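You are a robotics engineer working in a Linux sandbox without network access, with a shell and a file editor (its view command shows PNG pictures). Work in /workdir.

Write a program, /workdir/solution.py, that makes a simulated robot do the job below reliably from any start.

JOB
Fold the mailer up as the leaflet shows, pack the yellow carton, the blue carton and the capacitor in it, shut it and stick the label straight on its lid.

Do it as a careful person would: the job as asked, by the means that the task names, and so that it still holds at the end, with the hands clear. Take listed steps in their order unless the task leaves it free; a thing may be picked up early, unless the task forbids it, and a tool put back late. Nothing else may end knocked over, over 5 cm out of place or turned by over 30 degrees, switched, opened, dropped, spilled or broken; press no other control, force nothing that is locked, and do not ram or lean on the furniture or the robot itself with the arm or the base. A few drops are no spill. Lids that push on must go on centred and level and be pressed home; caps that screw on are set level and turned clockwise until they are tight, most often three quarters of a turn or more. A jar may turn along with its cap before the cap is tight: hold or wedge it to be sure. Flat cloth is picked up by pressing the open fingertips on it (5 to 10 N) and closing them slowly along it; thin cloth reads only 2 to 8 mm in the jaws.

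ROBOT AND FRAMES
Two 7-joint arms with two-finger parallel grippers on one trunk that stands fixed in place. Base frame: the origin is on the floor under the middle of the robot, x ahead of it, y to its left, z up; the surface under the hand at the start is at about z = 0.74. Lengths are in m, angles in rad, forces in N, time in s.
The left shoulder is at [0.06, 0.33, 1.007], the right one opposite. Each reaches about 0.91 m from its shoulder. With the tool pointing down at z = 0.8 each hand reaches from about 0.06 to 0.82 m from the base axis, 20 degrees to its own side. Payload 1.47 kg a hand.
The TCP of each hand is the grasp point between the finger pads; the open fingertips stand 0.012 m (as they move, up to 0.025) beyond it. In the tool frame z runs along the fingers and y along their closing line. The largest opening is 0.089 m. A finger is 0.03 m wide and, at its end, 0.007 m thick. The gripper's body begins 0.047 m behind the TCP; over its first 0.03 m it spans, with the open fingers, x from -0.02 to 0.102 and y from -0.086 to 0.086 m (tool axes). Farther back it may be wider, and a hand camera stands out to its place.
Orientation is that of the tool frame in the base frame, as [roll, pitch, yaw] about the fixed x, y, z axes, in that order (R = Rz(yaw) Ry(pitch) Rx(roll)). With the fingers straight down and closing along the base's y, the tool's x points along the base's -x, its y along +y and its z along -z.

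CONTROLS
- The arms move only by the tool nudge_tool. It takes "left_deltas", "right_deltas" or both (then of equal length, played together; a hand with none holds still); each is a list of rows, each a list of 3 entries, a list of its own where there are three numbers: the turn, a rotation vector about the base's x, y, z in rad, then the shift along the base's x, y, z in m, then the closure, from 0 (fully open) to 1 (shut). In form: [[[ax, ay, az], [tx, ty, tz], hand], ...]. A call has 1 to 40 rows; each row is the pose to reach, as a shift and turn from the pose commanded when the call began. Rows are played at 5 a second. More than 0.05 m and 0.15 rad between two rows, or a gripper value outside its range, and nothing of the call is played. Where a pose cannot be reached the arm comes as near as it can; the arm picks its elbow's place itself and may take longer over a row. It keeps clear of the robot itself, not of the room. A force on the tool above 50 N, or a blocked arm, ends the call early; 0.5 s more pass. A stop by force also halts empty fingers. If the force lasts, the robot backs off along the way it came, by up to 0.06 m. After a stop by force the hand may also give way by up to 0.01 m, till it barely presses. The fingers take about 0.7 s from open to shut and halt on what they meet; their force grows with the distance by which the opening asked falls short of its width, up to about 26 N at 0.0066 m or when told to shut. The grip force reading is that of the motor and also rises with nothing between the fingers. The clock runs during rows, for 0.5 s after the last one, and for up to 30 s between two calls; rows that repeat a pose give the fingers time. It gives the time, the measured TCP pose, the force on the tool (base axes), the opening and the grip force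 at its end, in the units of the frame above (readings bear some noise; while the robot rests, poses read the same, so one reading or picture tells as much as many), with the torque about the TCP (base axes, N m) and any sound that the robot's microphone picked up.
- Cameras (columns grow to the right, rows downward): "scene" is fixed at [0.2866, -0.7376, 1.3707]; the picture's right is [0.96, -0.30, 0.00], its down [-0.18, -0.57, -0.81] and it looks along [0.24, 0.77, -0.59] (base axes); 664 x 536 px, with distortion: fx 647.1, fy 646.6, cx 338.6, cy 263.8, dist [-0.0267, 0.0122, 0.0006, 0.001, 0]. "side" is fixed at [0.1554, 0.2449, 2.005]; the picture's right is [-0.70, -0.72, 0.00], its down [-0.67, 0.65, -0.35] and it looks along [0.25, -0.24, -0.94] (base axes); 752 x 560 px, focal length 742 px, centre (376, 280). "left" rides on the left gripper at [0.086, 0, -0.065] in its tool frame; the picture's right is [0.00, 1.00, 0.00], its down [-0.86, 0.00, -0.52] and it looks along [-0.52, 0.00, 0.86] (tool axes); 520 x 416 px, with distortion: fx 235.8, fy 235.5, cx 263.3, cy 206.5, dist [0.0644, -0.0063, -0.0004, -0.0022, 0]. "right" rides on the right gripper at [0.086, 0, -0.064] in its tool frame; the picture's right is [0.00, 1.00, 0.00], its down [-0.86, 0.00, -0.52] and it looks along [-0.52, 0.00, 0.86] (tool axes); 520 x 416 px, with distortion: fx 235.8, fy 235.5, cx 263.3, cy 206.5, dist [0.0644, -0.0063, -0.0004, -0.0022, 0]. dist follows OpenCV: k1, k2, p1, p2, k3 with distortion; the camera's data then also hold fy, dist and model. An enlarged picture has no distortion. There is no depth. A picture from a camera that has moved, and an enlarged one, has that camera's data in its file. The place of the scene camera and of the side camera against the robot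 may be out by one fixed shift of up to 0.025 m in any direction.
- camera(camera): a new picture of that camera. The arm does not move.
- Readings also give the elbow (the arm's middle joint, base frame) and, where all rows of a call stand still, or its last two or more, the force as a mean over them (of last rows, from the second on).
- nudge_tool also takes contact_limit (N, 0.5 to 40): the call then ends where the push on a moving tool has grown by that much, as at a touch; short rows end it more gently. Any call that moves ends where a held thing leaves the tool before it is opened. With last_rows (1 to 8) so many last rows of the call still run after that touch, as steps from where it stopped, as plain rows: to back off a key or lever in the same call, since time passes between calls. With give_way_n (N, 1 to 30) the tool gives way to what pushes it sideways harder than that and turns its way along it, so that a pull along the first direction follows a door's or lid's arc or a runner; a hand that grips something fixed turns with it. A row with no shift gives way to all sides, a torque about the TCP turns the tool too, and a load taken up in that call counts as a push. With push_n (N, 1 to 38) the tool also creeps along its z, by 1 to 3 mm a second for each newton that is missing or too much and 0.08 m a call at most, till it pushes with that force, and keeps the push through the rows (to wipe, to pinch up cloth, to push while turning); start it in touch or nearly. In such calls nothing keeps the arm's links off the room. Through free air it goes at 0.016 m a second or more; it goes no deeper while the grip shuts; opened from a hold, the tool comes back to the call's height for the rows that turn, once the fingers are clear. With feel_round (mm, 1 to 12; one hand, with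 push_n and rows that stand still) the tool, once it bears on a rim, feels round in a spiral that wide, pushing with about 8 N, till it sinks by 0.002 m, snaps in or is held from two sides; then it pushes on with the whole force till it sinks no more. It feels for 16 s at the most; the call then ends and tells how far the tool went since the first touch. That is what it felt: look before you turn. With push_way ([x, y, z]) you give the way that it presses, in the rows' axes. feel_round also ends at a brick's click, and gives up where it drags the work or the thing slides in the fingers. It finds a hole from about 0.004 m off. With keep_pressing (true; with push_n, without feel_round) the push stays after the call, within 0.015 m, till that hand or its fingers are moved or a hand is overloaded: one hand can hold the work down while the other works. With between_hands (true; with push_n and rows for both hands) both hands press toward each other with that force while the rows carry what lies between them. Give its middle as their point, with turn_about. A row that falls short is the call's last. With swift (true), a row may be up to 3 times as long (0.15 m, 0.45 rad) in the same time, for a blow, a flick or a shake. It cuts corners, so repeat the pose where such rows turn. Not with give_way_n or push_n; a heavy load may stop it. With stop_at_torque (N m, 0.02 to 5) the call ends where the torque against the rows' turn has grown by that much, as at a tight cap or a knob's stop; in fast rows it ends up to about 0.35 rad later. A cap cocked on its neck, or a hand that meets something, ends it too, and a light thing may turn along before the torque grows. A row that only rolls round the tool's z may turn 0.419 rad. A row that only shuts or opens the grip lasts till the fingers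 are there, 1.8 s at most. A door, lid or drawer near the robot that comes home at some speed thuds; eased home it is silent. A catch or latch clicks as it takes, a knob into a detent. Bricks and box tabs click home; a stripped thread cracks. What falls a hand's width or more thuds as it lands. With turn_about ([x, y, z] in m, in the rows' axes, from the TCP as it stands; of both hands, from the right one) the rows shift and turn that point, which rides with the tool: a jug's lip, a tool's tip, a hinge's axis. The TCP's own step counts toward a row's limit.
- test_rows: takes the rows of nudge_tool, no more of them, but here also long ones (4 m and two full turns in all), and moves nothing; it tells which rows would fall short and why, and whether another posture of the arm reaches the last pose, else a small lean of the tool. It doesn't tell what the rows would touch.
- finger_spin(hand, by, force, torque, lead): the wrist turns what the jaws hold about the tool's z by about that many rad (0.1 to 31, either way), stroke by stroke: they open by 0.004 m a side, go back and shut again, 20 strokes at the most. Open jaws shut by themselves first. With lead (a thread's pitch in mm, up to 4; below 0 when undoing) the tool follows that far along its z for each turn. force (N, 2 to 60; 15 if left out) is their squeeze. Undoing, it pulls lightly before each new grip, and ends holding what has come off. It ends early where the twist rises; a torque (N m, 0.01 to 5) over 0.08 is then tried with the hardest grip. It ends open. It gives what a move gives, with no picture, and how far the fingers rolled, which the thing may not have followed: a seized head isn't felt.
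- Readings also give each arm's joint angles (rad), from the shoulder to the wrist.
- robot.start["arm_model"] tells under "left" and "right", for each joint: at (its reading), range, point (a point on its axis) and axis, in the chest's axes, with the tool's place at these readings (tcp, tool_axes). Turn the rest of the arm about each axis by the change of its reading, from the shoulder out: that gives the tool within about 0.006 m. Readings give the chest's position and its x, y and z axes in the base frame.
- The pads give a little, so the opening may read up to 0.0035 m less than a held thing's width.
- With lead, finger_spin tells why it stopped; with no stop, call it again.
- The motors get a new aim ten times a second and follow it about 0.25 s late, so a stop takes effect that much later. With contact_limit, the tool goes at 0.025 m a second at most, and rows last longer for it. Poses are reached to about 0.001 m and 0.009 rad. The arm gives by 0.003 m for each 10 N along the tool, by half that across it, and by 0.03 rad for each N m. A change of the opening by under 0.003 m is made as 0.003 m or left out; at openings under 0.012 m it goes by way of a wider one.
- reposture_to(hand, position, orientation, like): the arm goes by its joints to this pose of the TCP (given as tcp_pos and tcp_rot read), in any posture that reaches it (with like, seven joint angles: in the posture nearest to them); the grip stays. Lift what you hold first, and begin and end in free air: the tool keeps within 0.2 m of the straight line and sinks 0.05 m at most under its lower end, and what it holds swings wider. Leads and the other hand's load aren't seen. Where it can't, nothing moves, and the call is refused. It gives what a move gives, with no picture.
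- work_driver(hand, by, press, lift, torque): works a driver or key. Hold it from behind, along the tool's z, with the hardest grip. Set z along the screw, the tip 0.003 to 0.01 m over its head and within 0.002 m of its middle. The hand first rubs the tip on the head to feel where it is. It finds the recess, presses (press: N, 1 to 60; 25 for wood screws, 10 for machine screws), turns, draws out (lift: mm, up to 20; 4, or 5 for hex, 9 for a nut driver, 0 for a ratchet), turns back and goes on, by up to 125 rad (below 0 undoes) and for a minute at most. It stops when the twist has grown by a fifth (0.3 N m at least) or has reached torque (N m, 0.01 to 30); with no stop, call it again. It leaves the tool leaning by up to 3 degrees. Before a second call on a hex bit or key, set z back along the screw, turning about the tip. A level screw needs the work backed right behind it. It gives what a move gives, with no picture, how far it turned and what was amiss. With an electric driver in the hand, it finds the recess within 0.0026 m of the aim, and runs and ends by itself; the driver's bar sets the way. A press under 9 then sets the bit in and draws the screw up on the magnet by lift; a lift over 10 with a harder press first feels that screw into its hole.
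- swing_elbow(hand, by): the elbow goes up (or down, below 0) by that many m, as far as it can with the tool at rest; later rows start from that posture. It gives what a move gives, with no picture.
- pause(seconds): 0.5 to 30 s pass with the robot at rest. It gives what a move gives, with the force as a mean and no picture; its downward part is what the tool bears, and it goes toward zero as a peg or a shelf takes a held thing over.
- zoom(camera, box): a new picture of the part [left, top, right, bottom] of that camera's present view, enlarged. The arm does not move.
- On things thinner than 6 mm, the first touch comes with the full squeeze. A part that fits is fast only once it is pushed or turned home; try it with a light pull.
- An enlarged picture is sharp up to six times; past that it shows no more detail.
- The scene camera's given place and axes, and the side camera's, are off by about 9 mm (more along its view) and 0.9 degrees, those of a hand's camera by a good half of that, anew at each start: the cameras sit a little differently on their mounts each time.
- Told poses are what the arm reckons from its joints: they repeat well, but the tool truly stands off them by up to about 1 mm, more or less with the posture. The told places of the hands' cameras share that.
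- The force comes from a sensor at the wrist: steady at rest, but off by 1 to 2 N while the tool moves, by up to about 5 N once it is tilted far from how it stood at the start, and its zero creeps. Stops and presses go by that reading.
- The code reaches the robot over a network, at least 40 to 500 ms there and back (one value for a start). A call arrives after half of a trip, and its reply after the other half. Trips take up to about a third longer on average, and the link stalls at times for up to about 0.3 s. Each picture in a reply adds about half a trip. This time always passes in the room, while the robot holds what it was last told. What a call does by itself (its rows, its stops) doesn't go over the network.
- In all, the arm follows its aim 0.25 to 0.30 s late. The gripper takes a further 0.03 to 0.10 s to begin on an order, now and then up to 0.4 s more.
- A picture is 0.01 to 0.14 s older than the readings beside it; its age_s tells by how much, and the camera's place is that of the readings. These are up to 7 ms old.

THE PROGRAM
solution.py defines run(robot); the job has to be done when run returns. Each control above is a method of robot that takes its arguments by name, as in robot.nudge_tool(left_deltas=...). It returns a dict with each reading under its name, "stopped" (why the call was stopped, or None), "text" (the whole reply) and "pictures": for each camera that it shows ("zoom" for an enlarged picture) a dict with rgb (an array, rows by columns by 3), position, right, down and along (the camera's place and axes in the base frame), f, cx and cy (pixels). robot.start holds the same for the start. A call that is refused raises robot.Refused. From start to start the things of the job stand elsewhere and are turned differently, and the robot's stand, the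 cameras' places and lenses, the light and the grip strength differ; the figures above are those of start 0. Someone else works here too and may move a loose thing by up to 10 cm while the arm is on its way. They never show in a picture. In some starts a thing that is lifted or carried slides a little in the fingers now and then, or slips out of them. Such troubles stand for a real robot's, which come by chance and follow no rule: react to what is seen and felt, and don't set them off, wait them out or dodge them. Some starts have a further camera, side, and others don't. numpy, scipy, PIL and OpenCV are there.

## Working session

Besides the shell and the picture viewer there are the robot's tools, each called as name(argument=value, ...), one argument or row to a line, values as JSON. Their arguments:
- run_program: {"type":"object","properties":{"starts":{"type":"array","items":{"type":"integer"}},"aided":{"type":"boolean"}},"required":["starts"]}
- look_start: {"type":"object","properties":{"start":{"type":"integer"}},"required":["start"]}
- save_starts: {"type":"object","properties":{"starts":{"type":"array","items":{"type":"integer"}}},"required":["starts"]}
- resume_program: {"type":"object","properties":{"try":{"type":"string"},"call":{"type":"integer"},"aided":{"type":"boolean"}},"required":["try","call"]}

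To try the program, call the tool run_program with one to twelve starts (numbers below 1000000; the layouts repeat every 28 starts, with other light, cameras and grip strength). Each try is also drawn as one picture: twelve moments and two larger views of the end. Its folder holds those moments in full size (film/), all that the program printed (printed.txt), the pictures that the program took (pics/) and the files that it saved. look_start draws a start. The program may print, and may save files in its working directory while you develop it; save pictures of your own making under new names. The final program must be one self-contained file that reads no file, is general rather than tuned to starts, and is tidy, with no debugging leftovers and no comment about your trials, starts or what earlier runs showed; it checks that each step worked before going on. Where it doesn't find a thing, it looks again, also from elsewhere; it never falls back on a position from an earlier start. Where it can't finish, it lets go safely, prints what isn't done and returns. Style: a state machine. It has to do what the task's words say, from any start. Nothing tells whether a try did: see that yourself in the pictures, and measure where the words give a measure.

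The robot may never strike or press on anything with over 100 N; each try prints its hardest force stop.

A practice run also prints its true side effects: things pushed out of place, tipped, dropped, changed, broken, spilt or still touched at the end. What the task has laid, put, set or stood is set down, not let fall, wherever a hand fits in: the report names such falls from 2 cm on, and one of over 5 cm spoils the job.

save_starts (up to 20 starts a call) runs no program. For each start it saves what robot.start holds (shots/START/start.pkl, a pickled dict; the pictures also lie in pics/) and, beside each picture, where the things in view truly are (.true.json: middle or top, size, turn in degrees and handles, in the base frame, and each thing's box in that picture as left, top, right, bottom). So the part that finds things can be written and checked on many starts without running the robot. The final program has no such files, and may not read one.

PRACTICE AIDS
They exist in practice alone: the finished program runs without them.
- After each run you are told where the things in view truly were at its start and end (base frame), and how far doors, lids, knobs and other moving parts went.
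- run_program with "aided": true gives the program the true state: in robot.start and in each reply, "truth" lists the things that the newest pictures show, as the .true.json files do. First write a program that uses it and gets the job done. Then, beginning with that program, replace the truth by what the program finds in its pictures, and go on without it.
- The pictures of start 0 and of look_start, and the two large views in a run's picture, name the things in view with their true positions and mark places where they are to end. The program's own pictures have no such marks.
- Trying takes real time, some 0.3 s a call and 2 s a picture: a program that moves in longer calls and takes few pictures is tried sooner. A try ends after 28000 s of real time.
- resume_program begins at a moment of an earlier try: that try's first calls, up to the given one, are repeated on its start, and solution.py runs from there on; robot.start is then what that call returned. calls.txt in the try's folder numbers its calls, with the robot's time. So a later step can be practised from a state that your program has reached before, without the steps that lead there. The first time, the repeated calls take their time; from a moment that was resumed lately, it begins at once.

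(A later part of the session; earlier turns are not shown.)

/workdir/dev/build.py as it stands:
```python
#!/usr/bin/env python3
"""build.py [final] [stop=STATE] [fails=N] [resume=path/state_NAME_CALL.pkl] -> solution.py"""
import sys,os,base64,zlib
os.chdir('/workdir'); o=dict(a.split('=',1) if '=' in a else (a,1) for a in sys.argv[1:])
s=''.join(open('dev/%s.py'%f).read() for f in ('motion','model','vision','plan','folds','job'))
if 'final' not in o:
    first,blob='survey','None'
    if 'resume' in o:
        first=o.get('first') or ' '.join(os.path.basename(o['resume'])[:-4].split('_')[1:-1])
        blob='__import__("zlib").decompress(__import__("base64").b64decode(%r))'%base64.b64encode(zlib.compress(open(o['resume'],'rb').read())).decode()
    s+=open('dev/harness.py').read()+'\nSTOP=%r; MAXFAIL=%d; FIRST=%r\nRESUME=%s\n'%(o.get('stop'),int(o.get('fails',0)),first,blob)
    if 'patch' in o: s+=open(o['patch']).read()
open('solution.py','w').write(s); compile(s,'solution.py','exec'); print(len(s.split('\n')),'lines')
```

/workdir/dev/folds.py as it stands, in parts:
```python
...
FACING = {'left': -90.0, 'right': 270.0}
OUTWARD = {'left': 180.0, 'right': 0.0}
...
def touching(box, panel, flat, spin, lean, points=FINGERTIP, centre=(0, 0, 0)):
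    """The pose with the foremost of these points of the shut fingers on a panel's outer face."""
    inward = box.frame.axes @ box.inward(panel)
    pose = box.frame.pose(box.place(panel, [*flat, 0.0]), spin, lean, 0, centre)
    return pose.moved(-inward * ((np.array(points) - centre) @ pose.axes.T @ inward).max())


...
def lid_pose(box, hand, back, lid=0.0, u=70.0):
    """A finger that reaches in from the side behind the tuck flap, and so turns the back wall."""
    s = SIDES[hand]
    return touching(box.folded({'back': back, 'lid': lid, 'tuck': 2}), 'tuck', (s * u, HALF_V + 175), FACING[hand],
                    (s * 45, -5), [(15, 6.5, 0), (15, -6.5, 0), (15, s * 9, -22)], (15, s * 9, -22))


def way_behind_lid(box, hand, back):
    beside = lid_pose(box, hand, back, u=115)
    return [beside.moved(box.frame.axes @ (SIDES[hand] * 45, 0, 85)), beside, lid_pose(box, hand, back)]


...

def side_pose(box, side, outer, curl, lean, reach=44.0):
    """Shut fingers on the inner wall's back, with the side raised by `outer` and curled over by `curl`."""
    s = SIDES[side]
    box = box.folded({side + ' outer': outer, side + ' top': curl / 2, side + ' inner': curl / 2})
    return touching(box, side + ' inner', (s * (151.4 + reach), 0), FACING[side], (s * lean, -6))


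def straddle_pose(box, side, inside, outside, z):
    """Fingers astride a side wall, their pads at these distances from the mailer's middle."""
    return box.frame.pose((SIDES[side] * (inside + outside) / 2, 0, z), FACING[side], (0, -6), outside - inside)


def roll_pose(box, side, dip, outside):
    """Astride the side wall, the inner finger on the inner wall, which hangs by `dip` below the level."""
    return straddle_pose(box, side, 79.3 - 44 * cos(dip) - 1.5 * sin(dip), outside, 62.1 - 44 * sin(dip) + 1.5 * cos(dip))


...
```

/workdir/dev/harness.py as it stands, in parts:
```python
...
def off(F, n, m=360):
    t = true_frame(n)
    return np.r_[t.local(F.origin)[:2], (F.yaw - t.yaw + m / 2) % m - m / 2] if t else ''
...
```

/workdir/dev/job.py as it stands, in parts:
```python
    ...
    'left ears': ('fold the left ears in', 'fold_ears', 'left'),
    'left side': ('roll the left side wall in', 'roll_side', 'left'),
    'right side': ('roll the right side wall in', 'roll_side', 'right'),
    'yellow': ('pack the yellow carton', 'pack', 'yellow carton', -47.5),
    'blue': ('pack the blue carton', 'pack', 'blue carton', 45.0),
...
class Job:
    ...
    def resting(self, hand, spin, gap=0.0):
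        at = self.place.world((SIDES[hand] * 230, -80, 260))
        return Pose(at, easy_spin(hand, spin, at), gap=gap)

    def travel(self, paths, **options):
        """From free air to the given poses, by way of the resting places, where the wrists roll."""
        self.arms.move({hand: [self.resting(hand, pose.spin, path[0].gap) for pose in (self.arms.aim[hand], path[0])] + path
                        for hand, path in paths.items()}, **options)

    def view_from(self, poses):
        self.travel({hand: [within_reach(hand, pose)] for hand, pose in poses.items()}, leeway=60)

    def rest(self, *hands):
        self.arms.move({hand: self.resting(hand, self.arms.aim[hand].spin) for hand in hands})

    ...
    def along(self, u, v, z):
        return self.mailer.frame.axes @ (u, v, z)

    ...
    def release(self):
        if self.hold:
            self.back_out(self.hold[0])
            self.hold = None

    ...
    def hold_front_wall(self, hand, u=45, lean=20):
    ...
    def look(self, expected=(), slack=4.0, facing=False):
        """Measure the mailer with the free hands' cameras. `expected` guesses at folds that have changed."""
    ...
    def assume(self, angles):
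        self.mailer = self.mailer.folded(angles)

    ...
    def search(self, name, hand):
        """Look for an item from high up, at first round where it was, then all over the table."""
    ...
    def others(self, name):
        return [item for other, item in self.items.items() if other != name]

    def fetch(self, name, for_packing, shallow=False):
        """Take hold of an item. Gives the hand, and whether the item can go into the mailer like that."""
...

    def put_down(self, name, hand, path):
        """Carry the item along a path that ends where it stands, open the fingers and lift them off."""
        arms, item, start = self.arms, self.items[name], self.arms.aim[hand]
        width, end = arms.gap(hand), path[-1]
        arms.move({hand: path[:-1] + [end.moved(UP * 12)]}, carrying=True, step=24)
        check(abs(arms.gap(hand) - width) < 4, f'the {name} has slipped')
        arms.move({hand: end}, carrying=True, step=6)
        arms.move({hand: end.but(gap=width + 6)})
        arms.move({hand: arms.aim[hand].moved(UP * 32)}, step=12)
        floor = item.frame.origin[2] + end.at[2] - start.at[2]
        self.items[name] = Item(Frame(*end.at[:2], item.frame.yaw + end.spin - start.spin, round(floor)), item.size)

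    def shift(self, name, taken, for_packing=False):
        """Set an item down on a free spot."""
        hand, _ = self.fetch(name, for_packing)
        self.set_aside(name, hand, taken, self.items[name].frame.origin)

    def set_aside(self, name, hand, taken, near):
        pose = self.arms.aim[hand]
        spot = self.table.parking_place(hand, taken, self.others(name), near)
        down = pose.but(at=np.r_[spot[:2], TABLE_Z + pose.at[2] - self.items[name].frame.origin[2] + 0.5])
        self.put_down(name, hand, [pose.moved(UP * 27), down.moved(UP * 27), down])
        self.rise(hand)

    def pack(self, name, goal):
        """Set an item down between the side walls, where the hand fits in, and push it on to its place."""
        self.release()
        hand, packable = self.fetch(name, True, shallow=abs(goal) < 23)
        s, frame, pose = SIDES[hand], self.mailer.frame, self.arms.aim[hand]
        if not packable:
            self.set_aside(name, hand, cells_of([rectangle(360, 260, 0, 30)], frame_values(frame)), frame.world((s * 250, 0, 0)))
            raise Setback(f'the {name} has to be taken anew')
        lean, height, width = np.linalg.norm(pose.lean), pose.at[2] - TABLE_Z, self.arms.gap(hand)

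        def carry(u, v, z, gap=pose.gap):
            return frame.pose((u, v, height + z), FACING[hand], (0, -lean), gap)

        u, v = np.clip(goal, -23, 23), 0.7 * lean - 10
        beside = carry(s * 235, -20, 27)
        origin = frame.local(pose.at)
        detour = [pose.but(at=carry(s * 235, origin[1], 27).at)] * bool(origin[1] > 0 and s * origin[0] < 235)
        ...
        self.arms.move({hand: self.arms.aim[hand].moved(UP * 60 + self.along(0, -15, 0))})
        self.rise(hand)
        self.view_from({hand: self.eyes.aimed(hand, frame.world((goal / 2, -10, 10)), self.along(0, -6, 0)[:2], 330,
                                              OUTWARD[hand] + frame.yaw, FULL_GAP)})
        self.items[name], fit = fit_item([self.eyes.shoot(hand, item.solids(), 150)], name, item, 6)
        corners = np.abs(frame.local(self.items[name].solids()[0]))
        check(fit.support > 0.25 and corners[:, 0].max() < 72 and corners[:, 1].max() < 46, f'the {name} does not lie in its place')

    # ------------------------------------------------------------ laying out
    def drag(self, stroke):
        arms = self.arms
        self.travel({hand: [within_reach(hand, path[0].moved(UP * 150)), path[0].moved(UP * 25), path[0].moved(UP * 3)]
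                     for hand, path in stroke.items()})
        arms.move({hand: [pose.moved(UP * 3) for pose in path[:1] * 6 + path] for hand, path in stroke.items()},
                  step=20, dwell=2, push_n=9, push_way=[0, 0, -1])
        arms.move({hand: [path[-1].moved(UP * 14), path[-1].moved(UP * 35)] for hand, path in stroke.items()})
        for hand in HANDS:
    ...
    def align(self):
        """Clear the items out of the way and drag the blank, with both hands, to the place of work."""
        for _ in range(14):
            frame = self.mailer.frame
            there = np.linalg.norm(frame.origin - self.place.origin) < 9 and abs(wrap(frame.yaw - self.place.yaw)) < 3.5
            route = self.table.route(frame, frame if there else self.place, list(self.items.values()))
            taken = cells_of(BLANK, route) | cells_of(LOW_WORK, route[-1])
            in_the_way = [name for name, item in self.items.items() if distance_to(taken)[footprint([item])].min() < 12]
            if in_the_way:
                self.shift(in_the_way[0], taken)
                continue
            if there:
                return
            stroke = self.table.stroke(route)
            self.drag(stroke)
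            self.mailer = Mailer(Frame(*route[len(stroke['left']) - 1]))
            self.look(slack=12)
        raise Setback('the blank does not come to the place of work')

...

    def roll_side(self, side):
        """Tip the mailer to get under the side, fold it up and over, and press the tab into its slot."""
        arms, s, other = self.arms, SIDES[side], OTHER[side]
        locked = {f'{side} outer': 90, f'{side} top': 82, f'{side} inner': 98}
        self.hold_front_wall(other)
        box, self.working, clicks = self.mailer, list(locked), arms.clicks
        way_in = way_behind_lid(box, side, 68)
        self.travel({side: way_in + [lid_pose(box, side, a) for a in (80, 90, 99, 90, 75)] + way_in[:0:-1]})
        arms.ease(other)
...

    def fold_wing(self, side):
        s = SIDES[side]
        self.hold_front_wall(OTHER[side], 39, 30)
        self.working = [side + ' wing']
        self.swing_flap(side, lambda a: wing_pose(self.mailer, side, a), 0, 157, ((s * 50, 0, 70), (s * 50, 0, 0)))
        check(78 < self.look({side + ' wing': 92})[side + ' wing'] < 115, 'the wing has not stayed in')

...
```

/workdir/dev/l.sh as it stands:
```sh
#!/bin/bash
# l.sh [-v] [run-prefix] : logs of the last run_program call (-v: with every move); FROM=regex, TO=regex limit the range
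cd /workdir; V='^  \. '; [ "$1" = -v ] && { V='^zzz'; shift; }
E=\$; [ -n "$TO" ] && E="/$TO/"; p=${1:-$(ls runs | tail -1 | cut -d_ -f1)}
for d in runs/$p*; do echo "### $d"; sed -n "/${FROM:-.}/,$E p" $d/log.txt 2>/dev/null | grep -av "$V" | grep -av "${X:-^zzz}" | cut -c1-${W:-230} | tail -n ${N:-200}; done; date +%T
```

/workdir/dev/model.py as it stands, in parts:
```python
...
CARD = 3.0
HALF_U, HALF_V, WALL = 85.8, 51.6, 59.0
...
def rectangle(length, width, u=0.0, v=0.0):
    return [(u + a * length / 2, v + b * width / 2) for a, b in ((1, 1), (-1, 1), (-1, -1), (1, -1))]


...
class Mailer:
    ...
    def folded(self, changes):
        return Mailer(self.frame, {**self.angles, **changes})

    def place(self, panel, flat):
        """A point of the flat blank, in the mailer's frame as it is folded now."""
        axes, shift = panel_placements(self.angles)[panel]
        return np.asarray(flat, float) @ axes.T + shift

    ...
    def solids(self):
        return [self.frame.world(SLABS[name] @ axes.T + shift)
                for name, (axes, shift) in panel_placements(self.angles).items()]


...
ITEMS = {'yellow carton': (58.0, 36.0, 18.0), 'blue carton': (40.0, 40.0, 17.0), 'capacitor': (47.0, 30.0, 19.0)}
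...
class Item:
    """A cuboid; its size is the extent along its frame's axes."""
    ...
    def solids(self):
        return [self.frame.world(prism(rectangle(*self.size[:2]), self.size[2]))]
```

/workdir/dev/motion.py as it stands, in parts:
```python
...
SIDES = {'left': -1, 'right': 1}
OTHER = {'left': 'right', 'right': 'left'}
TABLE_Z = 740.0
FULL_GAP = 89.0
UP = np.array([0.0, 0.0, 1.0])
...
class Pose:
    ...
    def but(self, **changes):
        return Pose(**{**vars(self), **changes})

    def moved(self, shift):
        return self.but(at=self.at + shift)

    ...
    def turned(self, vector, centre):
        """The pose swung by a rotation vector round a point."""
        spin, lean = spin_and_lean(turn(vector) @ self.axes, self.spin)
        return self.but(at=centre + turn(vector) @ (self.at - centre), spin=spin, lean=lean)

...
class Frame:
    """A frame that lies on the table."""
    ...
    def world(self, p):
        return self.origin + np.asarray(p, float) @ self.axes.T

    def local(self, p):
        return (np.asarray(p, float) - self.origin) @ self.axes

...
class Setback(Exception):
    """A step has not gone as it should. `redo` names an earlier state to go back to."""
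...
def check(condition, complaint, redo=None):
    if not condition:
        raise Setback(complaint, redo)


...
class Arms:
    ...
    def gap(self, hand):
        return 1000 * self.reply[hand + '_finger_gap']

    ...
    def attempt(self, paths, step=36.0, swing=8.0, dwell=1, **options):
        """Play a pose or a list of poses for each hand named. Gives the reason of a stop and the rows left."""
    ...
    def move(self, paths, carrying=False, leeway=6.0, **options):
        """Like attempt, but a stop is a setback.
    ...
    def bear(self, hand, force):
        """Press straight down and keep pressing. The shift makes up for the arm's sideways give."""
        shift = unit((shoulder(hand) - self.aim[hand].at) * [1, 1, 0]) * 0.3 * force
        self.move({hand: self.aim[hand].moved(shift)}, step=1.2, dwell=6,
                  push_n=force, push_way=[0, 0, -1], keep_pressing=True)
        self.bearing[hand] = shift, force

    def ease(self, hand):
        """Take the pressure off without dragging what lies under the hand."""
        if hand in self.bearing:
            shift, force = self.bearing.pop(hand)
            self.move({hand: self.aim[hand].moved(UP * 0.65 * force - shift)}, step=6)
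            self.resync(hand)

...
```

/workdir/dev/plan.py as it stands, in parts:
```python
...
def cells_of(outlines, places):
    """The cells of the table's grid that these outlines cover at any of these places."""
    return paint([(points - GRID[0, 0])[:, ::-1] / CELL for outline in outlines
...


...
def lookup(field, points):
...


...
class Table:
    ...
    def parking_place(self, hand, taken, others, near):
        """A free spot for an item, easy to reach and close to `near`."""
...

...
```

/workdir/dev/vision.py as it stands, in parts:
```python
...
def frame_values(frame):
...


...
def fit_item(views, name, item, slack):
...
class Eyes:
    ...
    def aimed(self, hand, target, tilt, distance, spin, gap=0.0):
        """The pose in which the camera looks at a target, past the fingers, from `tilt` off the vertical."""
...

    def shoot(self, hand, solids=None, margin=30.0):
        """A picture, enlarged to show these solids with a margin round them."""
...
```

```bash
cd /workdir && dev/l.sh -v 056 | cut -c1-220
```

```text
### runs/056_start0
== left side call 123 t335 real0
  . 125 t346 roll_side l [-115.3,118.4,163.7] [0.6,-0,-0.6] g0.0 r [41.9,-52.8,33.7] [0.6,-0.3,11.5] g2.8 | Rfe=89 F=88 Rbe=81 B=87 Lfe=88 
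  . 126 t347 ease r [41,-51.4,36] [-0.1,0.1,0.2] g2.8 | M [-1.9,1.1,-0.6] 
  . 127 t350 roll_side l [-240.2,-0.4,9.8] [0.4,0.1,-0.7] g0.0 r [45.7,-51.6,41.9] [0.4,0.3,0.3] g2.8 | Rout=6 B=85 
  . 128 t351 roll_side l [-202.3,0.1,9.5] [-0.6,-0.1,-0.5] g0.0 | 
  . 129 t353 roll_side r [40.4,-51.5,36.2] [-0.1,0.5,0.9] g2.8 | Lin=6 Ltop=7 Lout=12 Rout=1 M [-2,2.1,-0.6] 
  . 130 t355 bear r [40.7,-52.3,33.6] [1,0,11.9] g2.8 | M [-1.9,1.1,-0.6] 
  . 131 t359 roll_side l [-40.9,0.5,83.4] [-0.1,0.4,1.6] g0.0 r [40.8,-52.6,33.6] [0.6,0.8,10.4] g2.8 | Lin=12 Ltop=58 Lout=90 Lbe=90 M [-1.9,1.1,-0.6] 
  . 132 t360 roll_side l [-69.8,-0.3,75] [-0.7,-0.2,1] g64.4 r [40.8,-52.5,33.6] [0.6,-0,12] g2.8 | Lin=9 Ltop=70 M [-1.9,1.1,-0.6] 
  . 133 t362 roll_side l [-70.2,0.4,29.6] [-0.4,0.6,2.5] g37.2 r [40.8,-52.4,33.5] [0.5,-0.2,11.1] g2.8 | Ltop=89 Lin=50 M [-1.9,1.1,-0.6] 
  . 134 t364 roll_side l [-75.2,-0.2,11.1] [-1.3,-0.6,3.5] g28.0 r [40.8,-52.5,33.4] [1.1,0.6,10.5] g2.8 | Lin=69 M [-1.9,1.1,-0.6] 
  . 135 t367 roll_side l [-84.2,0,11.3] [-5.3,-2.4,10.7] g9.6 r [40.9,-52.5,33.3] [1.4,0.2,12.5] g2.8 | Lin=109 Ltop=71 M [-1.9,1.1,-0.6] 
  . 136 t368 roll_side l [-83.2,0.2,9.1] [-0.3,0.1,0] g24.4 r [40.9,-52.5,33.3] [1.2,0.1,11.9] g2.8 | Lin=105 Ltop=74 M [-1.9,1.1,-0.6] 
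  . 137 t370 roll_side l [-82.9,-0.3,75.5] [-0.5,0,0] g24.4 r [40.9,-52.5,33.3] [0,0.6,10.1] g2.8 | M [-1.9,1.1,-0.6] 
  . 138 t372 roll_side l [-81.7,-0.3,66.8] [-0.4,-0.3,0.4] g0.0 r [40.9,-52.5,33.3] [1,0.6,10.4] g2.8 | M [-1.9,1.1,-0.6] 
  . 139 t374 bear l [-80.7,-0,62.8] [0.8,1.9,13.3] g0.0 r [40.9,-52.4,33.3] [0.8,0,12.2] g2.8 | Ltop=95 Lin=84 M [-1.9,1.1,-0.6]  heard: click
  . 140 t376 ease l [-81.1,-0,63.2] [-0.4,-0.4,0.6] g0.0 r [40.9,-52.4,33.3] [1.3,0.1,12.8] g2.8 | M [-1.9,1.1,-0.6] 
  . 141 t378 roll_side l [-120.2,-29.6,160.9] [-0.3,-0,0.1] g0.0 r [40.8,-52.5,33.3] [0.5,0.5,10.3] g2.8 | B=88 M [-1.9,1.1,-0.6] 
  . 142 t380 rest l [-231.3,-103.2,259.9] [-0.3,0.2,0.2] g0.0 r [40.8,-52.5,33.3] [0.9,0.8,10.1] g2.8 | M [-1.9,1.1,-0.6] 
  . 143 t381 ease r [40.6,-51.5,34.8] [0.5,0.2,-0.3] g2.8 | M [-1.9,1.1,-0.6] 
  . 144 t382 back_out r [40.5,-51.8,35.9] [0.5,0.2,0.3] g32.8 | M [-1.9,1.1,-0.6] 
  . 145 t383 back_out r [55.6,-53.5,77.8] [-0.1,0.2,0.2] g32.8 | M [-1.9,1.1,-0.6] 
  . 146 t385 rise r [56.6,-52.9,240.9] [0.3,-0.1,0.4] g32.8 | M [-1.9,1.1,-0.6] 
  . 147 t387 rest r [227.8,-68.7,261] [0.2,0.3,0.3] g0.0 | M [-1.9,1.1,-0.6] 
  . 148 t392 view_from l [-97.8,-40.1,259.6] [0.2,-0.3,-0.3] g0.0 r [104.7,-24.5,260.3] [0.4,0.7,0.2] g0.0 | M [-1.9,1.1,-0.6] 
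  look 150 lr sup 0.99 err [0.3,-0.5,0.1] Lout=89/90 Ltop=89/95 Lin=98/84 moved [-1.5,0.6,-0.5]
== right side call 150 t392 real116
  . 151 t397 hold_front_wall l [-45.1,-53,35.5] [0,0,-0.3] g39.6 | 
  . 152 t399 hold_front_wall l [-44.6,-53.2,35] [0.3,-0.4,-0.1] g2.8 | 
  . 153 t401 bear l [-44.8,-53.3,34.9] [1.8,-1.3,11.6] g3.2 | 
  . 154 t406 view_from l [-45,-53.1,34.9] [0.2,-1.8,13.8] g2.8 r [58.9,-17.1,278.2] [0.1,0.1,1] g0.0 | 
  look 155 r sup 0.98 err [0.9,-2.1,0.8] moved [-0.5,-1.8,0.6]
  . 156 t414 roll_side l [-45.2,-50.9,34.8] [0.2,-0.3,11.3] g2.8 r [114.8,117.2,163.5] [0.4,0.4,0.4] g0.0 | F=90 B=91 M [-0.9,2.1,-0.8] 
  . 157 t415 ease l [-45.2,-50.7,35.2] [0.1,0.3,-0.2] g2.8 | M [-0.9,2.1,-0.8] 
  . 158 t418 roll_side l [-50.2,-50.3,40.5] [0.3,-0.1,-0.8] g2.8 r [239.7,-0.5,10.1] [0.5,0.2,0.5] g0.0 | M [-1.8,2,0.2] 
  . 159 t419 roll_side r [201.9,-0.6,10.5] [0.4,0.1,0.1] g0.0 | M [-1.9,2,-0.8] 
  . 160 t420 roll_side l [-45.4,-50.1,35] [-1.2,-0.1,-0.6] g2.8 | M [-8.9,1.9,-0.8] 
  . 161 t423 bear l [-44.7,-50.5,32.3] [1.3,-0.5,11.5] g3.2 | Rin=3 Rtop=3 Rout=5 M [-9.9,1.7,-0.8] 
  . 162 t427 roll_side l [-44.1,-50.5,29.9] [2.5,0.3,10.2] g2.8 r [41.1,0.1,82.4] [2.3,0.1,1.8] g0.0 | Rin=12 Rtop=54 Rout=90 M [-10.9,1.6,-0.8] 
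  . 163 t428 roll_side l [-44.2,-50.5,29.7] [2.5,0.1,11.7] g2.8 r [69.4,-0.7,75.7] [1.7,-0.2,2.1] g64.8 | Rtop=65 Rin=9 M [-11.1,2.6,-0.8] 
  . 164 t430 roll_side l [-44.3,-50.5,29.7] [1.9,0.1,12.5] g2.8 r [68.3,-0.6,30.8] [-1.1,0.9,2.7] g39.2 | Rtop=98 Rin=50 Rbe=89 F=88 M [-11.1,2.6,-0.8] 
  . 165 t432 roll_side l [-44.2,-50.6,29.5] [1.5,0.6,11.5] g2.8 r [69.1,-0.3,20] [-7.9,0.6,12.9] g31.2 | Rin=62 M [-10.9,1.6,-0.8] 
  . 166 t435 roll_side l [-39.8,-50.9,29.3] [8.5,0.6,11.2] g2.8 r [76.6,-1.6,19.3] [-7.9,-2.1,20.1] g9.6 | Rin=106 Rtop=74 M [-5.8,1.4,-0.8] 
  . 167 t436 roll_side l [-41.5,-50.6,29.2] [5.3,-0.8,12.1] g2.8 r [82.6,-0.8,9.3] [-1.8,0.7,-0] g24.8 | Rin=96 Rtop=85 M [-7.8,1,-0.8]  heard: click
  . 168 t438 roll_side l [-43.4,-49.1,29.2] [3.3,1.4,11.3] g3.2 r [83.2,-0.9,76.8] [0.6,0.1,0.6] g24.4 | Rtop=78 F=91 Rin=101 M [-8.1,3,-0.8] 
  . 169 t439 roll_side l [-43.8,-49.3,28.9] [3.2,1,12] g3.2 r [120.2,-30.3,160.4] [0.6,0.4,0.6] g0.0 | M [-9.1,2.9,-0.8] 
  . 170 t441 rest l [-43.8,-49.5,27.9] [1.8,0.2,12.5] g2.8 r [229.7,-68,260.4] [0.3,0.5,0.1] g0.0 | M [-10.1,2.7,-0.8] 
  . 171 t442 ease l [-45,-50.5,28.2] [-0.3,0.1,0.2] g2.8 | M [-10.9,1.6,-0.8] 
  . 172 t444 back_out l [-45,-50.5,28.2] [-0.3,-0.1,-0.5] g32.8 | M [-11.7,0.6,0.2] 
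  . 173 t445 back_out l [-61.1,-52.8,70] [0.1,0.2,-0.7] g32.8 | M [-11.7,0.6,0.2] 
  . 174 t447 rise l [-61.1,-52,239.7] [0,0,-0.6] g32.8 | M [-11.7,0.6,0.2] 
  . 175 t449 rest l [-230,-101,260] [-0.3,0.3,0.1] g0.0 | M [-11.7,0.6,0.2] 
  . 176 t454 view_from l [-98.6,-40.3,258.9] [0.1,0.2,-0.4] g0.0 r [105.2,-25.8,260.3] [0.4,0.2,0.2] g0.0 | M [-11.7,0.6,0.2] 
  look 178 lr sup 1.00 err [0.7,-1.2,-0.7] Rout=89/90 Rtop=91/78 Rin=96/101 moved [-11.1,-0.6,-0.5]
== yellow call 178 t454 real234
  . 179 t459 fetch l [-218.8,-123.5,87.4] [-1,-0.1,0] g52.0 | 
  item 180 yell sup 0.88 err [0.9,0.6,-0.2]
  . 181 t461 fetch l [-219.2,-123.8,7.6] [-0.8,-0,0.3] g52.0 | 
  . 182 t463 fetch l [-218.6,-123.8,7.3] [-0.3,-0.2,0.2] g36.0 | 
  . 184 t473 put_down l [-23.3,-2.8,23.8] [-0.3,0.3,-0.1] g36.0 | 
  . 185 t475 put_down l [-23.8,-2.9,11.7] [-0.5,-0.2,-0.6] g36.0 | 
  . 186 t476 put_down l [-23.8,-3,11.1] [-0.2,0.4,0] g42.0 | 
  . 187 t477 put_down l [-23.6,-3.1,42.9] [-0.4,-0.1,-0.3] g42.0 | 
  . 188 t479 pack l [9.5,-4.7,13.7] [-0.3,0.2,-0.2] g0.0 | 
  . 189 t482 pack l [-18.4,-4.7,44.7] [-0.1,0.2,0] g0.0 | 
  . 190 t484 pack l [-18.1,-20.1,105.3] [-0.3,0.2,-0.1] g0.0 | 
  . 191 t485 rise l [-18.3,-19.8,240.2] [-0.5,0.1,0] g0.0 | 
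  * 192 t491 view_from l [12,-39.5,238.6] [-0.7,0.1,0] g88.8 | left hand : row 26 (row 26: the arm would meet the other arm; short by 0.021 m and 0.035 rad)
  item 193 yell sup 0.68 err [0.7,-0.8,0.5]
== blue call 193 t491 real283
  . 194 t498 fetch l [-264.2,174.9,87.4] [-0.4,-0.1,0.2] g56.4 | 
  item 195 blue sup 0.77 err [0.5,-1.2,-0.5]
  . 196 t500 fetch l [-264,173.2,7.4] [-0.7,-0.1,0.2] g56.4 | 
  . 197 t501 fetch l [-263.6,174.1,7.9] [-0.9,-0.3,-0.2] g40.0 | 
  . 199 t514 put_down l [22.8,-4.1,23.5] [-0,0.3,-0.5] g40.0 | 
  . 200 t515 put_down l [22.8,-3.9,11.6] [-0.1,0.5,-0.2] g40.0 | 
  . 201 t516 put_down l [22.8,-4,11.4] [-0.1,0.2,0.4] g46.0 | 
  . 202 t518 put_down l [22.7,-4,43.5] [-0.2,0.2,0.6] g46.0 | 
  . 203 t520 pack l [-12.4,-6,13.8] [-0.1,0.5,0.2] g0.0 | 
  . 204 t523 pack l [13.2,-5.8,44.5] [-0.5,-0.1,0.1] g0.0 | 
  . 205 t524 pack l [13.4,-21,105.3] [-0.6,0,0.1] g0.0 | 
  . 206 t526 rise l [13.3,-20.5,240.2] [-0.3,-0.3,0.2] g0.0 | 
  * 207 t532 view_from l [33,-43.2,240.7] [-10.3,-1.8,1.4] g88.8 | left hand : row 26 (row 26: the arm would meet the other arm; short by 0.009 m and 0.017 rad)
  * 208 t533 view_from l [33.4,-43.3,240.5] [-10.2,-2.3,0.9] g88.8 | left hand : row 1 (row 1: the arm would meet the other arm; short by 0.023 m and 0.035 rad)
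  * 209 t534 view_from l [33.4,-43.3,240.5] [-10.2,-2,0.9] g88.8 | left hand : row 1 (row 1: the arm would meet the other arm; short by 0.023 m and 0.052 rad)
  * 210 t534 view_from l [33.4,-43.3,240.5] [-10.6,-1.9,0.8] g88.8 | left hand : row 1 (row 1: the arm would meet the other arm; short by 0.023 m and 0.052 rad)
  * 211 t535 view_from l [33.4,-43.3,240.5] [-10.3,-1.8,1.1] g88.8 | left hand : row 1 (row 1: the arm would meet the other arm; short by 0.023 m and 0.052 rad)
  * 212 t536 view_from l [33.4,-43.3,240.5] [-10.3,-1.8,0.8] g88.8 | left hand : row 1 (row 1: the arm would meet the other arm; short by 0.023 m and 0.052 rad)
  * 213 t537 view_from l [33.4,-43.2,240.6] [-10.2,-2.2,0.8] g88.8 | left hand : row 1 (row 1: the arm would meet the other arm; short by 0.023 m and 0.052 rad)
  * 214 t538 view_from l [33.4,-43.2,240.5] [-10.4,-1.7,0.7] g88.8 | left hand : row 1 (row 1: the arm would meet the other arm; short by 0.023 m and 0.052 rad)
  * 215 t539 view_from l [33.4,-43.2,240.6] [-10.1,-2,0.7] g88.8 | left hand : row 1 (row 1: the arm would meet the other arm; short by 0.023 m and 0.052 rad)
  * 216 t540 view_from l [33.4,-43.2,240.6] [-10.3,-2.2,0.7] g88.8 | left hand : row 1 (row 1: the arm would meet the other arm; short by 0.023 m and 0.035 rad)
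  * 217 t541 view_from l [33.4,-43.2,240.6] [-10.5,-2,1] g88.8 | left hand : row 1 (row 1: the arm would meet the other arm; short by 0.023 m and 0.035 rad)
  * 218 t542 view_from l [33.4,-43.2,240.6] [-10.5,-2,1.1] g88.8 | left hand : row 1 (row 1: the arm would meet the other arm; short by 0.023 m and 0.035 rad)
  * 219 t543 view_from l [33.4,-43.2,240.6] [-10.3,-1.9,0.5] g88.8 | left hand : row 1 (row 1: the arm would meet the other arm; short by 0.023 m and 0.035 rad)
  * 220 t544 view_from l [33.4,-43.2,240.6] [-10.2,-1.7,0.7] g88.8 | left hand : row 1 (row 1: the arm would meet the other arm; short by 0.023 m and 0.035 rad)
  * 221 t545 view_from l [33.4,-43.2,240.6] [-10.3,-2.1,0.7] g88.8 | left hand : row 1 (row 1: the arm would meet the other arm; short by 0.023 m and 0.035 rad)
  * 222 t546 view_from l [33.4,-43.2,240.5] [-10.2,-2,0.8] g88.8 | left hand : row 1 (row 1: the arm would meet the other arm; short by 0.023 m and 0.035 rad)
!! blue: left hand out of reach, approached as far as the arm can: row 1 (row 1: the arm would meet the other arm; short by 0.023 m and 0.035 rad)
  . 223 t548 rest l [-214.9,-104.3,259.4] [0.2,0,0.2] g0.0 | 
  . 224 t550 rest r [241.1,-65.3,260.1] [0.5,-0,0.1] g0.0 | 
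== blue call 224 t550 real363
  . 225 t552 view_from l [-94.5,-42.1,258.3] [0.3,0.5,-0.3] g0.0 r [104.7,-24,259.9] [0.5,0.2,0.4] g0.0 | 
  look 227 lr sup 1.00 err [0.5,-1.5,-0.7] moved [-0.1,-0.3,-0]
  . 228 t560 fetch r [22.8,-3.2,89] [0.4,-0.1,0.1] g56.0 | M [-0.5,1.5,0.7] 
  item 229 blue sup 0.48 err [0.1,2.6,-0.7]
  . 230 t562 rise r [23.2,-3.1,240.6] [0.5,-0.4,0] g56.0 | M [-0.5,1.5,0.7] 
  . 231 t568 fetch r [44.4,-8.6,92.1] [0.4,-0.8,0.1] g56.0 | M [-0.5,1.5,0.7] 
  item 232 blue sup 0.00 err [0.1,2.6,-0.7]
  . 233 t570 rise r [44,-9.3,240.5] [0.4,-0.1,0.4] g56.0 | M [-0.5,1.5,0.7] 
  . 234 t575 view_from r [89.2,-51.4,259.1] [0.4,-0,0.2] g0.0 | M [-0.5,1.5,0.7] 
  . 236 t580 view_from r [94.8,-24.6,260.1] [0.8,0,0.2] g0.0 | M [-0.5,1.5,0.7] 
  item 237 blue sup 0.53 err [0.6,0.5,-1.2]
  . 238 t586 fetch r [43.7,-7.3,87.6] [0.5,-0.2,0] g56.0 | M [-0.5,1.5,0.7] 
  item 239 blue sup 0.00 err [0.6,0.5,-1.2]
  . 240 t588 rise r [43.7,-6.9,240.5] [0.3,0,0.4] g56.0 | M [-0.5,1.5,0.7] 
  . 241 t592 view_from r [89.1,-48.8,254.2] [0.7,-0.3,0] g0.0 | M [-0.5,1.5,0.7] 
  . 243 t598 view_from r [94.6,-21.8,256.4] [0.3,-0.1,0.4] g0.0 | M [-0.5,1.5,0.7] 
  item 244 blue sup 0.53 err [0.3,0.2,-0.4]
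  . 245 t603 fetch r [43.3,-6.4,87.6] [0.5,0.1,-0.2] g56.0 | M [-0.5,1.5,0.7] 
  item 246 blue sup 0.00 err [0.3,0.2,-0.4]
  . 247 t605 rise r [44.5,-6.3,240.1] [1.1,-0.3,0] g56.0 | M [-0.5,1.5,0.7] 
  . 248 t610 view_from r [89.8,-48.7,254.6] [0.4,0.2,0.3] g0.0 | M [-0.5,1.5,0.7] 
  . 250 t615 view_from r [94,-21.8,256.5] [0.8,0,0.1] g0.0 | M [-0.5,1.5,0.7] 
  item 251 blue sup 0.53 err [0.3,0.5,-0.6]
  . 252 t620 fetch r [43.5,-7.2,87.6] [0.9,-0.3,0.2] g56.4 | M [-0.5,1.5,0.7] 
  item 253 blue sup 0.00 err [0.3,0.5,-0.6]
  . 254 t623 rise r [43.9,-6.8,240.4] [0.9,-0.2,0] g56.4 | M [-0.5,1.5,0.7] 
  . 255 t627 view_from r [89,-48.9,254.6] [1,-0.5,0.4] g0.0 | M [-0.5,1.5,0.7] 
  . 257 t633 view_from r [94.5,-22.1,256.2] [0.6,-0.6,-0.2] g0.0 | M [-0.5,1.5,0.7] 
  item 258 blue sup 0.53 err [0.4,0.2,-0.6]
  . 259 t638 fetch r [44,-7.2,87.8] [0.5,-0.3,-0.2] g56.4 | M [-0.5,1.5,0.7] 
  item 260 blue sup 0.00 err [0.4,0.2,-0.6]
  . 261 t640 rise r [44.1,-6.4,240.1] [0.5,-0.3,0.2] g56.4 | M [-0.5,1.5,0.7] 
  . 262 t645 view_from r [89.5,-48.9,253.9] [0.3,-0.2,0] g0.0 | M [-0.5,1.5,0.7] 
  . 264 t650 view_from r [94.9,-22.1,256.5] [0.7,-0.5,-0.1] g0.0 | M [-0.5,1.5,0.7] 
  item 265 blue sup 0.53 err [0.3,0,0.9]
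!! blue: the blue carton is not where it is expected
== end call 265 t650 real490
14:18:31
```

```bash
cd /workdir
python3 - <<'E'
import re
s=open('dev/job.py').read()
s=s.replace("""    'left side': ('roll the left side wall in', 'roll_side', 'left'),
    'right side': ('roll the right side wall in', 'roll_side', 'right'),
""","""    'left side': ('raise the left side', 'raise_side', 'left'),
    'left lock': ('roll the left side wall in', 'roll_side', 'left'),
    'right side': ('raise the right side', 'raise_side', 'right'),
    'right lock': ('roll the right side wall in', 'roll_side', 'right'),
""")
s=s.replace('''        """From free air to the given poses, by way of the resting places, where the wrists roll."""
        self.arms.move({hand: [self.resting(hand, pose.spin, path[0].gap) for pose in (self.arms.aim[hand], path[0])] + path
                        for hand, path in paths.items()}, **options)
''','''        """From free air to the given poses, by way of the resting places, where the wrists roll and an idle hand waits."""
        ways = {}
        for hand, now in self.arms.aim.items():
            if hand in paths:
                first = paths[hand][0]
                ways[hand] = [self.resting(hand, pose.spin, first.gap) for pose in (now, first)] + paths[hand]
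            elif now.at[2] > TABLE_Z + 200 and np.linalg.norm(now.at - self.resting(hand, now.spin).at) > 40:
                ways[hand] = [self.resting(hand, now.spin)]
        self.arms.move(ways, **options)
''')
a=s.index("    def roll_side(self, side):"); b=s.index("    def fold_wing(self, side):")
s=s[:a]+'''    def raise_side(self, side):
        """Tip the mailer to get a finger under the flat side, and bend that up until it stays off the table."""
        arms, s, other, outer = self.arms, SIDES[side], OTHER[side], side + ' outer'
        self.hold_front_wall(other)
        box, self.working = self.mailer, [outer]
        if box.angles[outer] > 20:
            return
        beside = box.frame.pose((s * 240, 0, 10), FACING[side], (s * 30, -6))
        self.travel({side: [beside.moved(UP * 130), beside.moved(UP * 60)]})
        arms.ease(other)
        level = arms.aim[other]
        arms.move({other: level.turned(self.along(0, -s * 8, 0), box.frame.world((-s * HALF_U, 0, 0))), side: beside}, step=15)
        arms.move({side: beside.moved(self.along(-s * 40, 0, 0))})
        arms.move({other: level}, step=5)
        arms.bear(other, 12)
        path = [side_pose(box, side, a, 10) for a in (13, 25, 37, 49, 61, 73, 61, 49, 37, 25)]
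        arms.move({side: path + [path[-1].moved(self.along(s * 45, 0, z)) for z in (0, 110)]})
        check(self.look({outer: 35}, slack=7, facing=True)[outer] > 20, 'the side has not stayed up')
        if np.linalg.norm(self.mailer.frame.origin - box.frame.origin) > 4:
            self.release()

    def roll_side(self, side):
        """Fold the side up and over the ears, and press its tab into the slot."""
        arms, s = self.arms, SIDES[side]
        locked = {f'{side} outer': 90, f'{side} top': 92, f'{side} inner': 88}
        self.hold_front_wall(OTHER[side])
        box, self.working, clicks = self.mailer, list(locked), arms.clicks
        way_in = way_behind_lid(box, side, 68)
        self.travel({side: way_in + [lid_pose(box, side, a) for a in (80, 90, 99, 90, 75)] + way_in[:0:-1]})
        rise = [side_pose(box, side, a, 10) for a in np.linspace(box.angles[side + ' outer'] - 12, 85, 6)]
        arms.move({side: [rise[0].moved(self.along(s * 45, 0, z)) for z in (110, 0)] + rise
                   + [side_pose(box, side, 90, curl) for curl in (20, 35, 50, 65, 75)]})
        arms.move({side: roll_pose(box, side, -15, 102)}, dwell=2)
        arms.move({side: [roll_pose(box, side, *step) for step in ((0, 102), (12, 100), (22, 92), (35, 89), (50, 88.5))]}, step=10)
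        arms.move({side: [straddle_pose(box, side, 58, 89, 22), straddle_pose(box, side, 60, 89, 11)]}, step=5)
        arms.move({side: [straddle_pose(box, side, 82.6, 82.6, z) for z in (11, 11, 11, 11, 8)]}, step=3, dwell=2)
        arms.move({side: straddle_pose(box, side, 70, 95, 9)}, dwell=2)
        arms.move({side: straddle_pose(box, side, 70, 95, 76)})
        for force in (14, 26):
            arms.move({side: [straddle_pose(box, side, 81, 81, z) for z in (76, 76, 76, 67)]})
            arms.bear(side, force)
            arms.ease(side)
            if arms.clicks > clicks:
                break
        arms.move({side: [straddle_pose(box, side, 81, 81, 95), straddle_pose(box, side, 120, 120, 160).moved(self.along(0, -30, 0))]})
        self.rest(side)
        self.release()
        self.assume({'front': 88, 'back': 88, f'{side} front ear': 90, f'{side} back ear': 90})
        angles = self.look(locked)
        check(arms.clicks > clicks and angles[f'{side} outer'] > 80, 'the side wall has not locked')
        self.assume(locked)

'''+s[b:]
a=s.index("    def put_down(self, name, hand, path):"); b=s.index("    # ------------------------------------------------------------ laying out")
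s=s[:a]+'''    def put_down(self, name, hand, path):
        """Carry the item along a path that ends where it stands, open the fingers and lift them off."""
        arms, item, start = self.arms, self.items[name], self.arms.aim[hand]
        width, end = arms.gap(hand), path[-1]
        try:
            arms.move({hand: path[:-1] + [end.moved(UP * 12)]}, carrying=True, step=24)
            check(abs(arms.gap(hand) - width) < 4, f'the {name} has slipped')
        finally:
            if abs(arms.gap(hand) - width) < 4:
                arms.attempt({hand: arms.aim[hand].moved(UP * (end.at[2] - arms.aim[hand].at[2]))}, step=5, contact_limit=5)
            end = arms.aim[hand]
            self.items[name] = self.lying(name, *end.at[:2], item.frame.yaw + end.spin - start.spin)
        arms.move({hand: end.but(gap=width + 6)})
        arms.move({hand: arms.aim[hand].moved(UP * 32)}, step=12)

    def lying(self, name, x, y, yaw):
        on_card = lookup(cells_of([solid[:, :2] for solid in self.mailer.solids()], (0, 0, 0)), np.array([x, y]))
        return Item(Frame(x, y, yaw, TABLE_Z + CARD * on_card), ITEMS[name])

    def set_aside(self, name, hand, taken, near):
        pose = self.arms.aim[hand]
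        spot = self.table.parking_place(hand, taken, self.others(name), near)
        down = pose.but(at=np.r_[spot[:2], TABLE_Z + pose.at[2] - self.items[name].frame.origin[2] + 0.5])
        self.put_down(name, hand, [pose.moved(UP * 27), down.moved(UP * 27), down])
        self.rise(hand)

    def put_in(self, name, u):
        """Carry an item over a side wall and set it down on the mailer's floor."""
        hand, packable = self.fetch(name, True, shallow=abs(u) < 23)
        s, frame, pose = SIDES[hand], self.mailer.frame, self.arms.aim[hand]
        if not packable:
            self.set_aside(name, hand, cells_of([rectangle(360, 260, 0, 30)], frame_values(frame)), frame.world((s * 250, 0, 0)))
            raise Setback(f'the {name} has to be taken anew')
        lean, height = np.linalg.norm(pose.lean), pose.at[2] - self.items[name].frame.origin[2]

        def carry(u, v, z):
            return frame.pose((u, v, height + z), FACING[hand], (0, -lean), pose.gap)

        v, beside, origin = 0.7 * lean - 10, carry(s * 235, -20, 27), frame.local(pose.at)
        detour = [pose.but(at=carry(s * 235, origin[1], 27).at)] * bool(origin[1] > 0 and s * origin[0] < 235)
        self.put_down(name, hand, [pose.moved(UP * 27), *detour, pose.but(at=beside.at), beside, carry(s * 165, v, 27),
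                                   carry(s * 150, v, 80), carry(u, v, 80), carry(u, v, CARD + 0.5)])
        return hand

    def push_on(self, name, hand, goal):
        """Push an item along the mailer's floor with the shut fingers, from a place in which they fit."""
        frame = self.mailer.frame
        corners = frame.local(self.items[name].solids()[0])
        (u, v, _), half = corners.mean(0), np.ptp(corners[:, 0]) / 2
        way, v = np.sign(goal - u), np.clip(v - 2, -20, 6)
        start, end = np.clip(u - way * (half + 15), -50, 50), goal - way * (min(self.items[name].size[:2]) / 2 + 6.5)
        path = [frame.pose((a, v, z), FACING[hand], (0, -6 - max(v, 0))) for a, z in
                ((start, 45), (start, 14), (end, 14), (end - 5 * way, 15), (end - 5 * way, 45))]
        if self.arms.aim[hand].at[2] > TABLE_Z + 100:
            self.travel({hand: [path[0].moved(self.along(0, -25, 150))]})
        self.arms.move({hand: path[:2]}, step=15)
        self.arms.move({hand: path[2:]}, step=8)
        self.items[name] = self.lying(name, *frame.world((goal, corners[:, 1].mean(), 0))[:2], self.items[name].frame.yaw)

    def look_inside(self, name, hand):
        """Measure an item that is believed to lie in the mailer. Gives its corners in the mailer's frame."""
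        frame, item = self.mailer.frame, self.items[name]
        if self.arms.aim[hand].at[2] < TABLE_Z + 200:
            self.arms.move({hand: self.arms.aim[hand].moved(self.along(0, -15, 60))})
            self.rise(hand)
        target = frame.world((frame.local(item.frame.origin)[0] / 2, -10, 10))
        self.view_from({hand: self.eyes.aimed(hand, target, self.along(0, -6, 0)[:2], 330, OUTWARD[hand] + frame.yaw, FULL_GAP)})
        views = [self.eyes.shoot(hand, self.mailer.solids()[:1], 70)]
        self.items[name], fit = fit_item(views, name, item, 8)
        if fit.support < 0.3:
            self.search(name, hand)
        return frame.local(self.items[name].solids()[0])

    def pack(self, name, goal):
        """Set an item down between the side walls, where the hand fits in, and push it on to its place."""
        self.release()
        hand, half = 'left', min(ITEMS[name][:2]) / 2
        if not self.near_mailer(name, 60) or not self.near_mailer(name, 0, self.look_inside(name, hand)):
            hand = self.put_in(name, np.clip(goal, -23, 23))
            if abs(goal) > 23:
                self.push_on(name, hand, goal)
        for _ in range(3):
            corners = self.look_inside(name, hand)
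            check(self.near_mailer(name, 0), f'the {name} is not in the mailer')
            if np.abs(corners[:, 0] - goal).max() < half + 5:
                break
            self.push_on(name, hand, goal)
        check((np.abs(corners[:, :2]) < (71, 46)).all(), f'the {name} lies in the way of a flap')

    def near_mailer(self, name, margin):
        return (np.abs(self.mailer.frame.local(self.items[name].frame.origin)[:2]) < np.add((HALF_U, HALF_V), margin)).all()

'''+s[b:]
s=s.replace('''        if not self.near_mailer(name, 60) or not self.near_mailer(name, 0, self.look_inside(name, hand)):
            hand''','''        if self.near_mailer(name, 60):
            self.look_inside(name, hand)
        if not self.near_mailer(name, 0):
            hand''')
s=s.replace("                self.shift(in_the_way[0], taken)\n","                name = in_the_way[0]\n                self.set_aside(name, self.fetch(name, False)[0], taken, self.items[name].frame.origin)\n")
open('dev/job.py','w').write(s)
f=open('dev/folds.py').read()
a=f.index("def side_pose("); b=f.index("def straddle_pose(")
f=f[:a]+'''def side_pose(box, side, outer, curl):
    """Shut fingers on the inner wall's back, with the side raised by `outer` and curled over by `curl`."""
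    s, reach, lean = SIDES[side], np.interp(outer, [35, 65], [52, 44]), np.interp(curl, [20, 75], [30, 0])
    box = box.folded({side + ' outer': outer, side + ' top': curl / 2, side + ' inner': curl / 2})
    return touching(box, side + ' inner', (s * (151.4 + reach), 0), FACING[side], (s * lean, -6))


'''+f[b:]
open('dev/folds.py','w').write(f)
E
ls runs/056_start0/*.pkl | grep state; python3 dev/build.py resume=runs/056_start0/state_right_side_150.pkl fails=2
```

```text
runs/056_start0/state_blue_193.pkl
runs/056_start0/state_blue_224.pkl
runs/056_start0/state_left_side_123.pkl
runs/056_start0/state_right_side_150.pkl
runs/056_start0/state_yellow_178.pkl
1793 lines
```

resume_program(
  try="runs/056_start0",
  call=150,
  aided=true,
)

```text
start 0: the program ran to its end; ended at 610 s after 97 calls; force stops 1, the hardest at 54 N; side effects: sp capacitor was dropped, not set down; capacitor was let fall 6 cm into its place; picture: runs/057_start0/film.png
truly, at the start (base frame, m): mailer middle [0.451, -0.114, 0.741], turned -101.0 degrees; yellow carton middle [0.436, 0.207, 0.749], turned 130.0 degrees; mailer inside top [0.455, -0.114, 0.743], turned -101.0 degrees; blue carton middle [0.682, 0.219, 0.748], turned -104.0 degrees; capacitor middle [0.576, 0.058, 0.749], turned -76.0 degrees; label middle [0.56, -0.348, 0.816], turned -121.0 degrees; mailer left inner wall middle [0.485, 0.063, 0.741], turned to -0.0 degrees (shut 90.0, open 0.0); mailer left wall top middle [0.479, 0.032, 0.741], turned to -0.0 degrees (shut 90.0, open 0.0); mailer left front ear middle [0.393, 0.005, 0.741], turned to -0.0 degrees (shut 90.0, open 0.0); mailer left outer wall middle [0.473, 0.0, 0.741], turned to -0.0 degrees (shut 90.0, open 0.0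); mailer right outer wall middle [0.429, -0.227, 0.741], turned to -0.0 degrees (shut 90.0, open 0.0); mailer right wall top middle [0.423, -0.259, 0.741], turned to -0.0 degrees (shut 90.0, open 0.0); mailer right front ear middle [0.353, -0.201, 0.741], turned to -0.0 degrees (shut 90.0, open 0.0); mailer right inner wall middle [0.416, -0.291, 0.741], turned to -0.0 degrees (shut 90.0, open 0.0); mailer right back ear middle [0.509, -0.232, 0.741], turned to 0.0 degrees (shut 90.0, open 0.0); mailer left back ear middle [0.549, -0.026, 0.741], turned to 0.0 degrees (shut 90.0, open 0.0)
truly, at the end (base frame, m): mailer middle [0.411, -0.159, 0.741], turned -71.0 degrees; yellow carton middle [0.413, -0.105, 0.752], turned 12.0 degrees; mailer inside top [0.415, -0.157, 0.743], turned -71.0 degrees; blue carton middle [0.452, -0.187, 0.751], turned 109.0 degrees; capacitor middle [0.473, -0.036, 0.749], turned 179.0 degrees; label middle [0.56, -0.348, 0.816], turned -121.0 degrees; mailer tuck flap middle [0.418, -0.156, 0.918], turned to 0.5 degrees (shut 90.0, open 0.0); mailer left lid wing middle [0.411, -0.057, 0.847], turned to 1.3 degrees (shut 90.0, open 0.0); mailer right lid wing middle [0.474, -0.238, 0.848], turned to -0.8 degrees (shut 90.0, open 0.0); mailer lid middle [0.443, -0.148, 0.847], turned to 19.7 degrees (shut 90.0, open 0.0); mailer left wall top middle [0.384, -0.08, 0.8], turned to 94.0 degrees (shut 90.0, open 0.0); mailer right wall top middle [0.437, -0.237, 0.801], turned to 89.1 degrees (shut 90.0, open 0.0); mailer left outer wall middle [0.383, -0.077, 0.771], turned to 89.5 degrees (shut 90.0, open 0.0); mailer left inner wall middle [0.385, -0.084, 0.771], turned to 85.3 degrees (shut 90.0, open 0.0); mailer left front ear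 middle [0.356, -0.09, 0.77], turned to 89.4 degrees (shut 90.0, open 0.0); mailer left back ear middle [0.411, -0.071, 0.769], turned to 89.4 degrees (shut 90.0, open 0.0)
truly, parts that move: mailer left inner wall turns from 90 (shut) to 0 (open) degrees: -0 at the start, -0 to 108.8 on the way, 85.3 at the end; mailer left wall top turns from 90 (shut) to 0 (open) degrees: -0 at the start, -0.1 to 95 on the way, 94 at the end; mailer left front ear turns from 90 (shut) to 0 (open) degrees: -0 at the start, -0 to 89.8 on the way, 89.4 at the end; mailer left outer wall turns from 90 (shut) to 0 (open) degrees: -0 at the start, -0 to 90.3 on the way, 89.5 at the end; mailer right outer wall turns from 90 (shut) to 0 (open) degrees: -0 at the start, -0 to 90.4 on the way, 89.5 at the end; mailer right wall top turns from 90 (shut) to 0 (open) degrees: -0 at the start, -0.2 to 98.8 on the way, 89.1 at the end; mailer right front ear turns from 90 (shut) to 0 (open) degrees: -0 at the start, -0 to 90 on the way, 89.4 at the end; mailer right inner wall turns from 90 (shut) to 0 (open) degrees: -0 at the start, -0 to 108.4 on the way, 90.2 at the end
capacitor: stopped in row 5 (left hand): the force on the tool passed its limit at 54 N (the readings are from
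capacitor: the mailer does not look as it should
capacitor: the mailer does not look as it should
```

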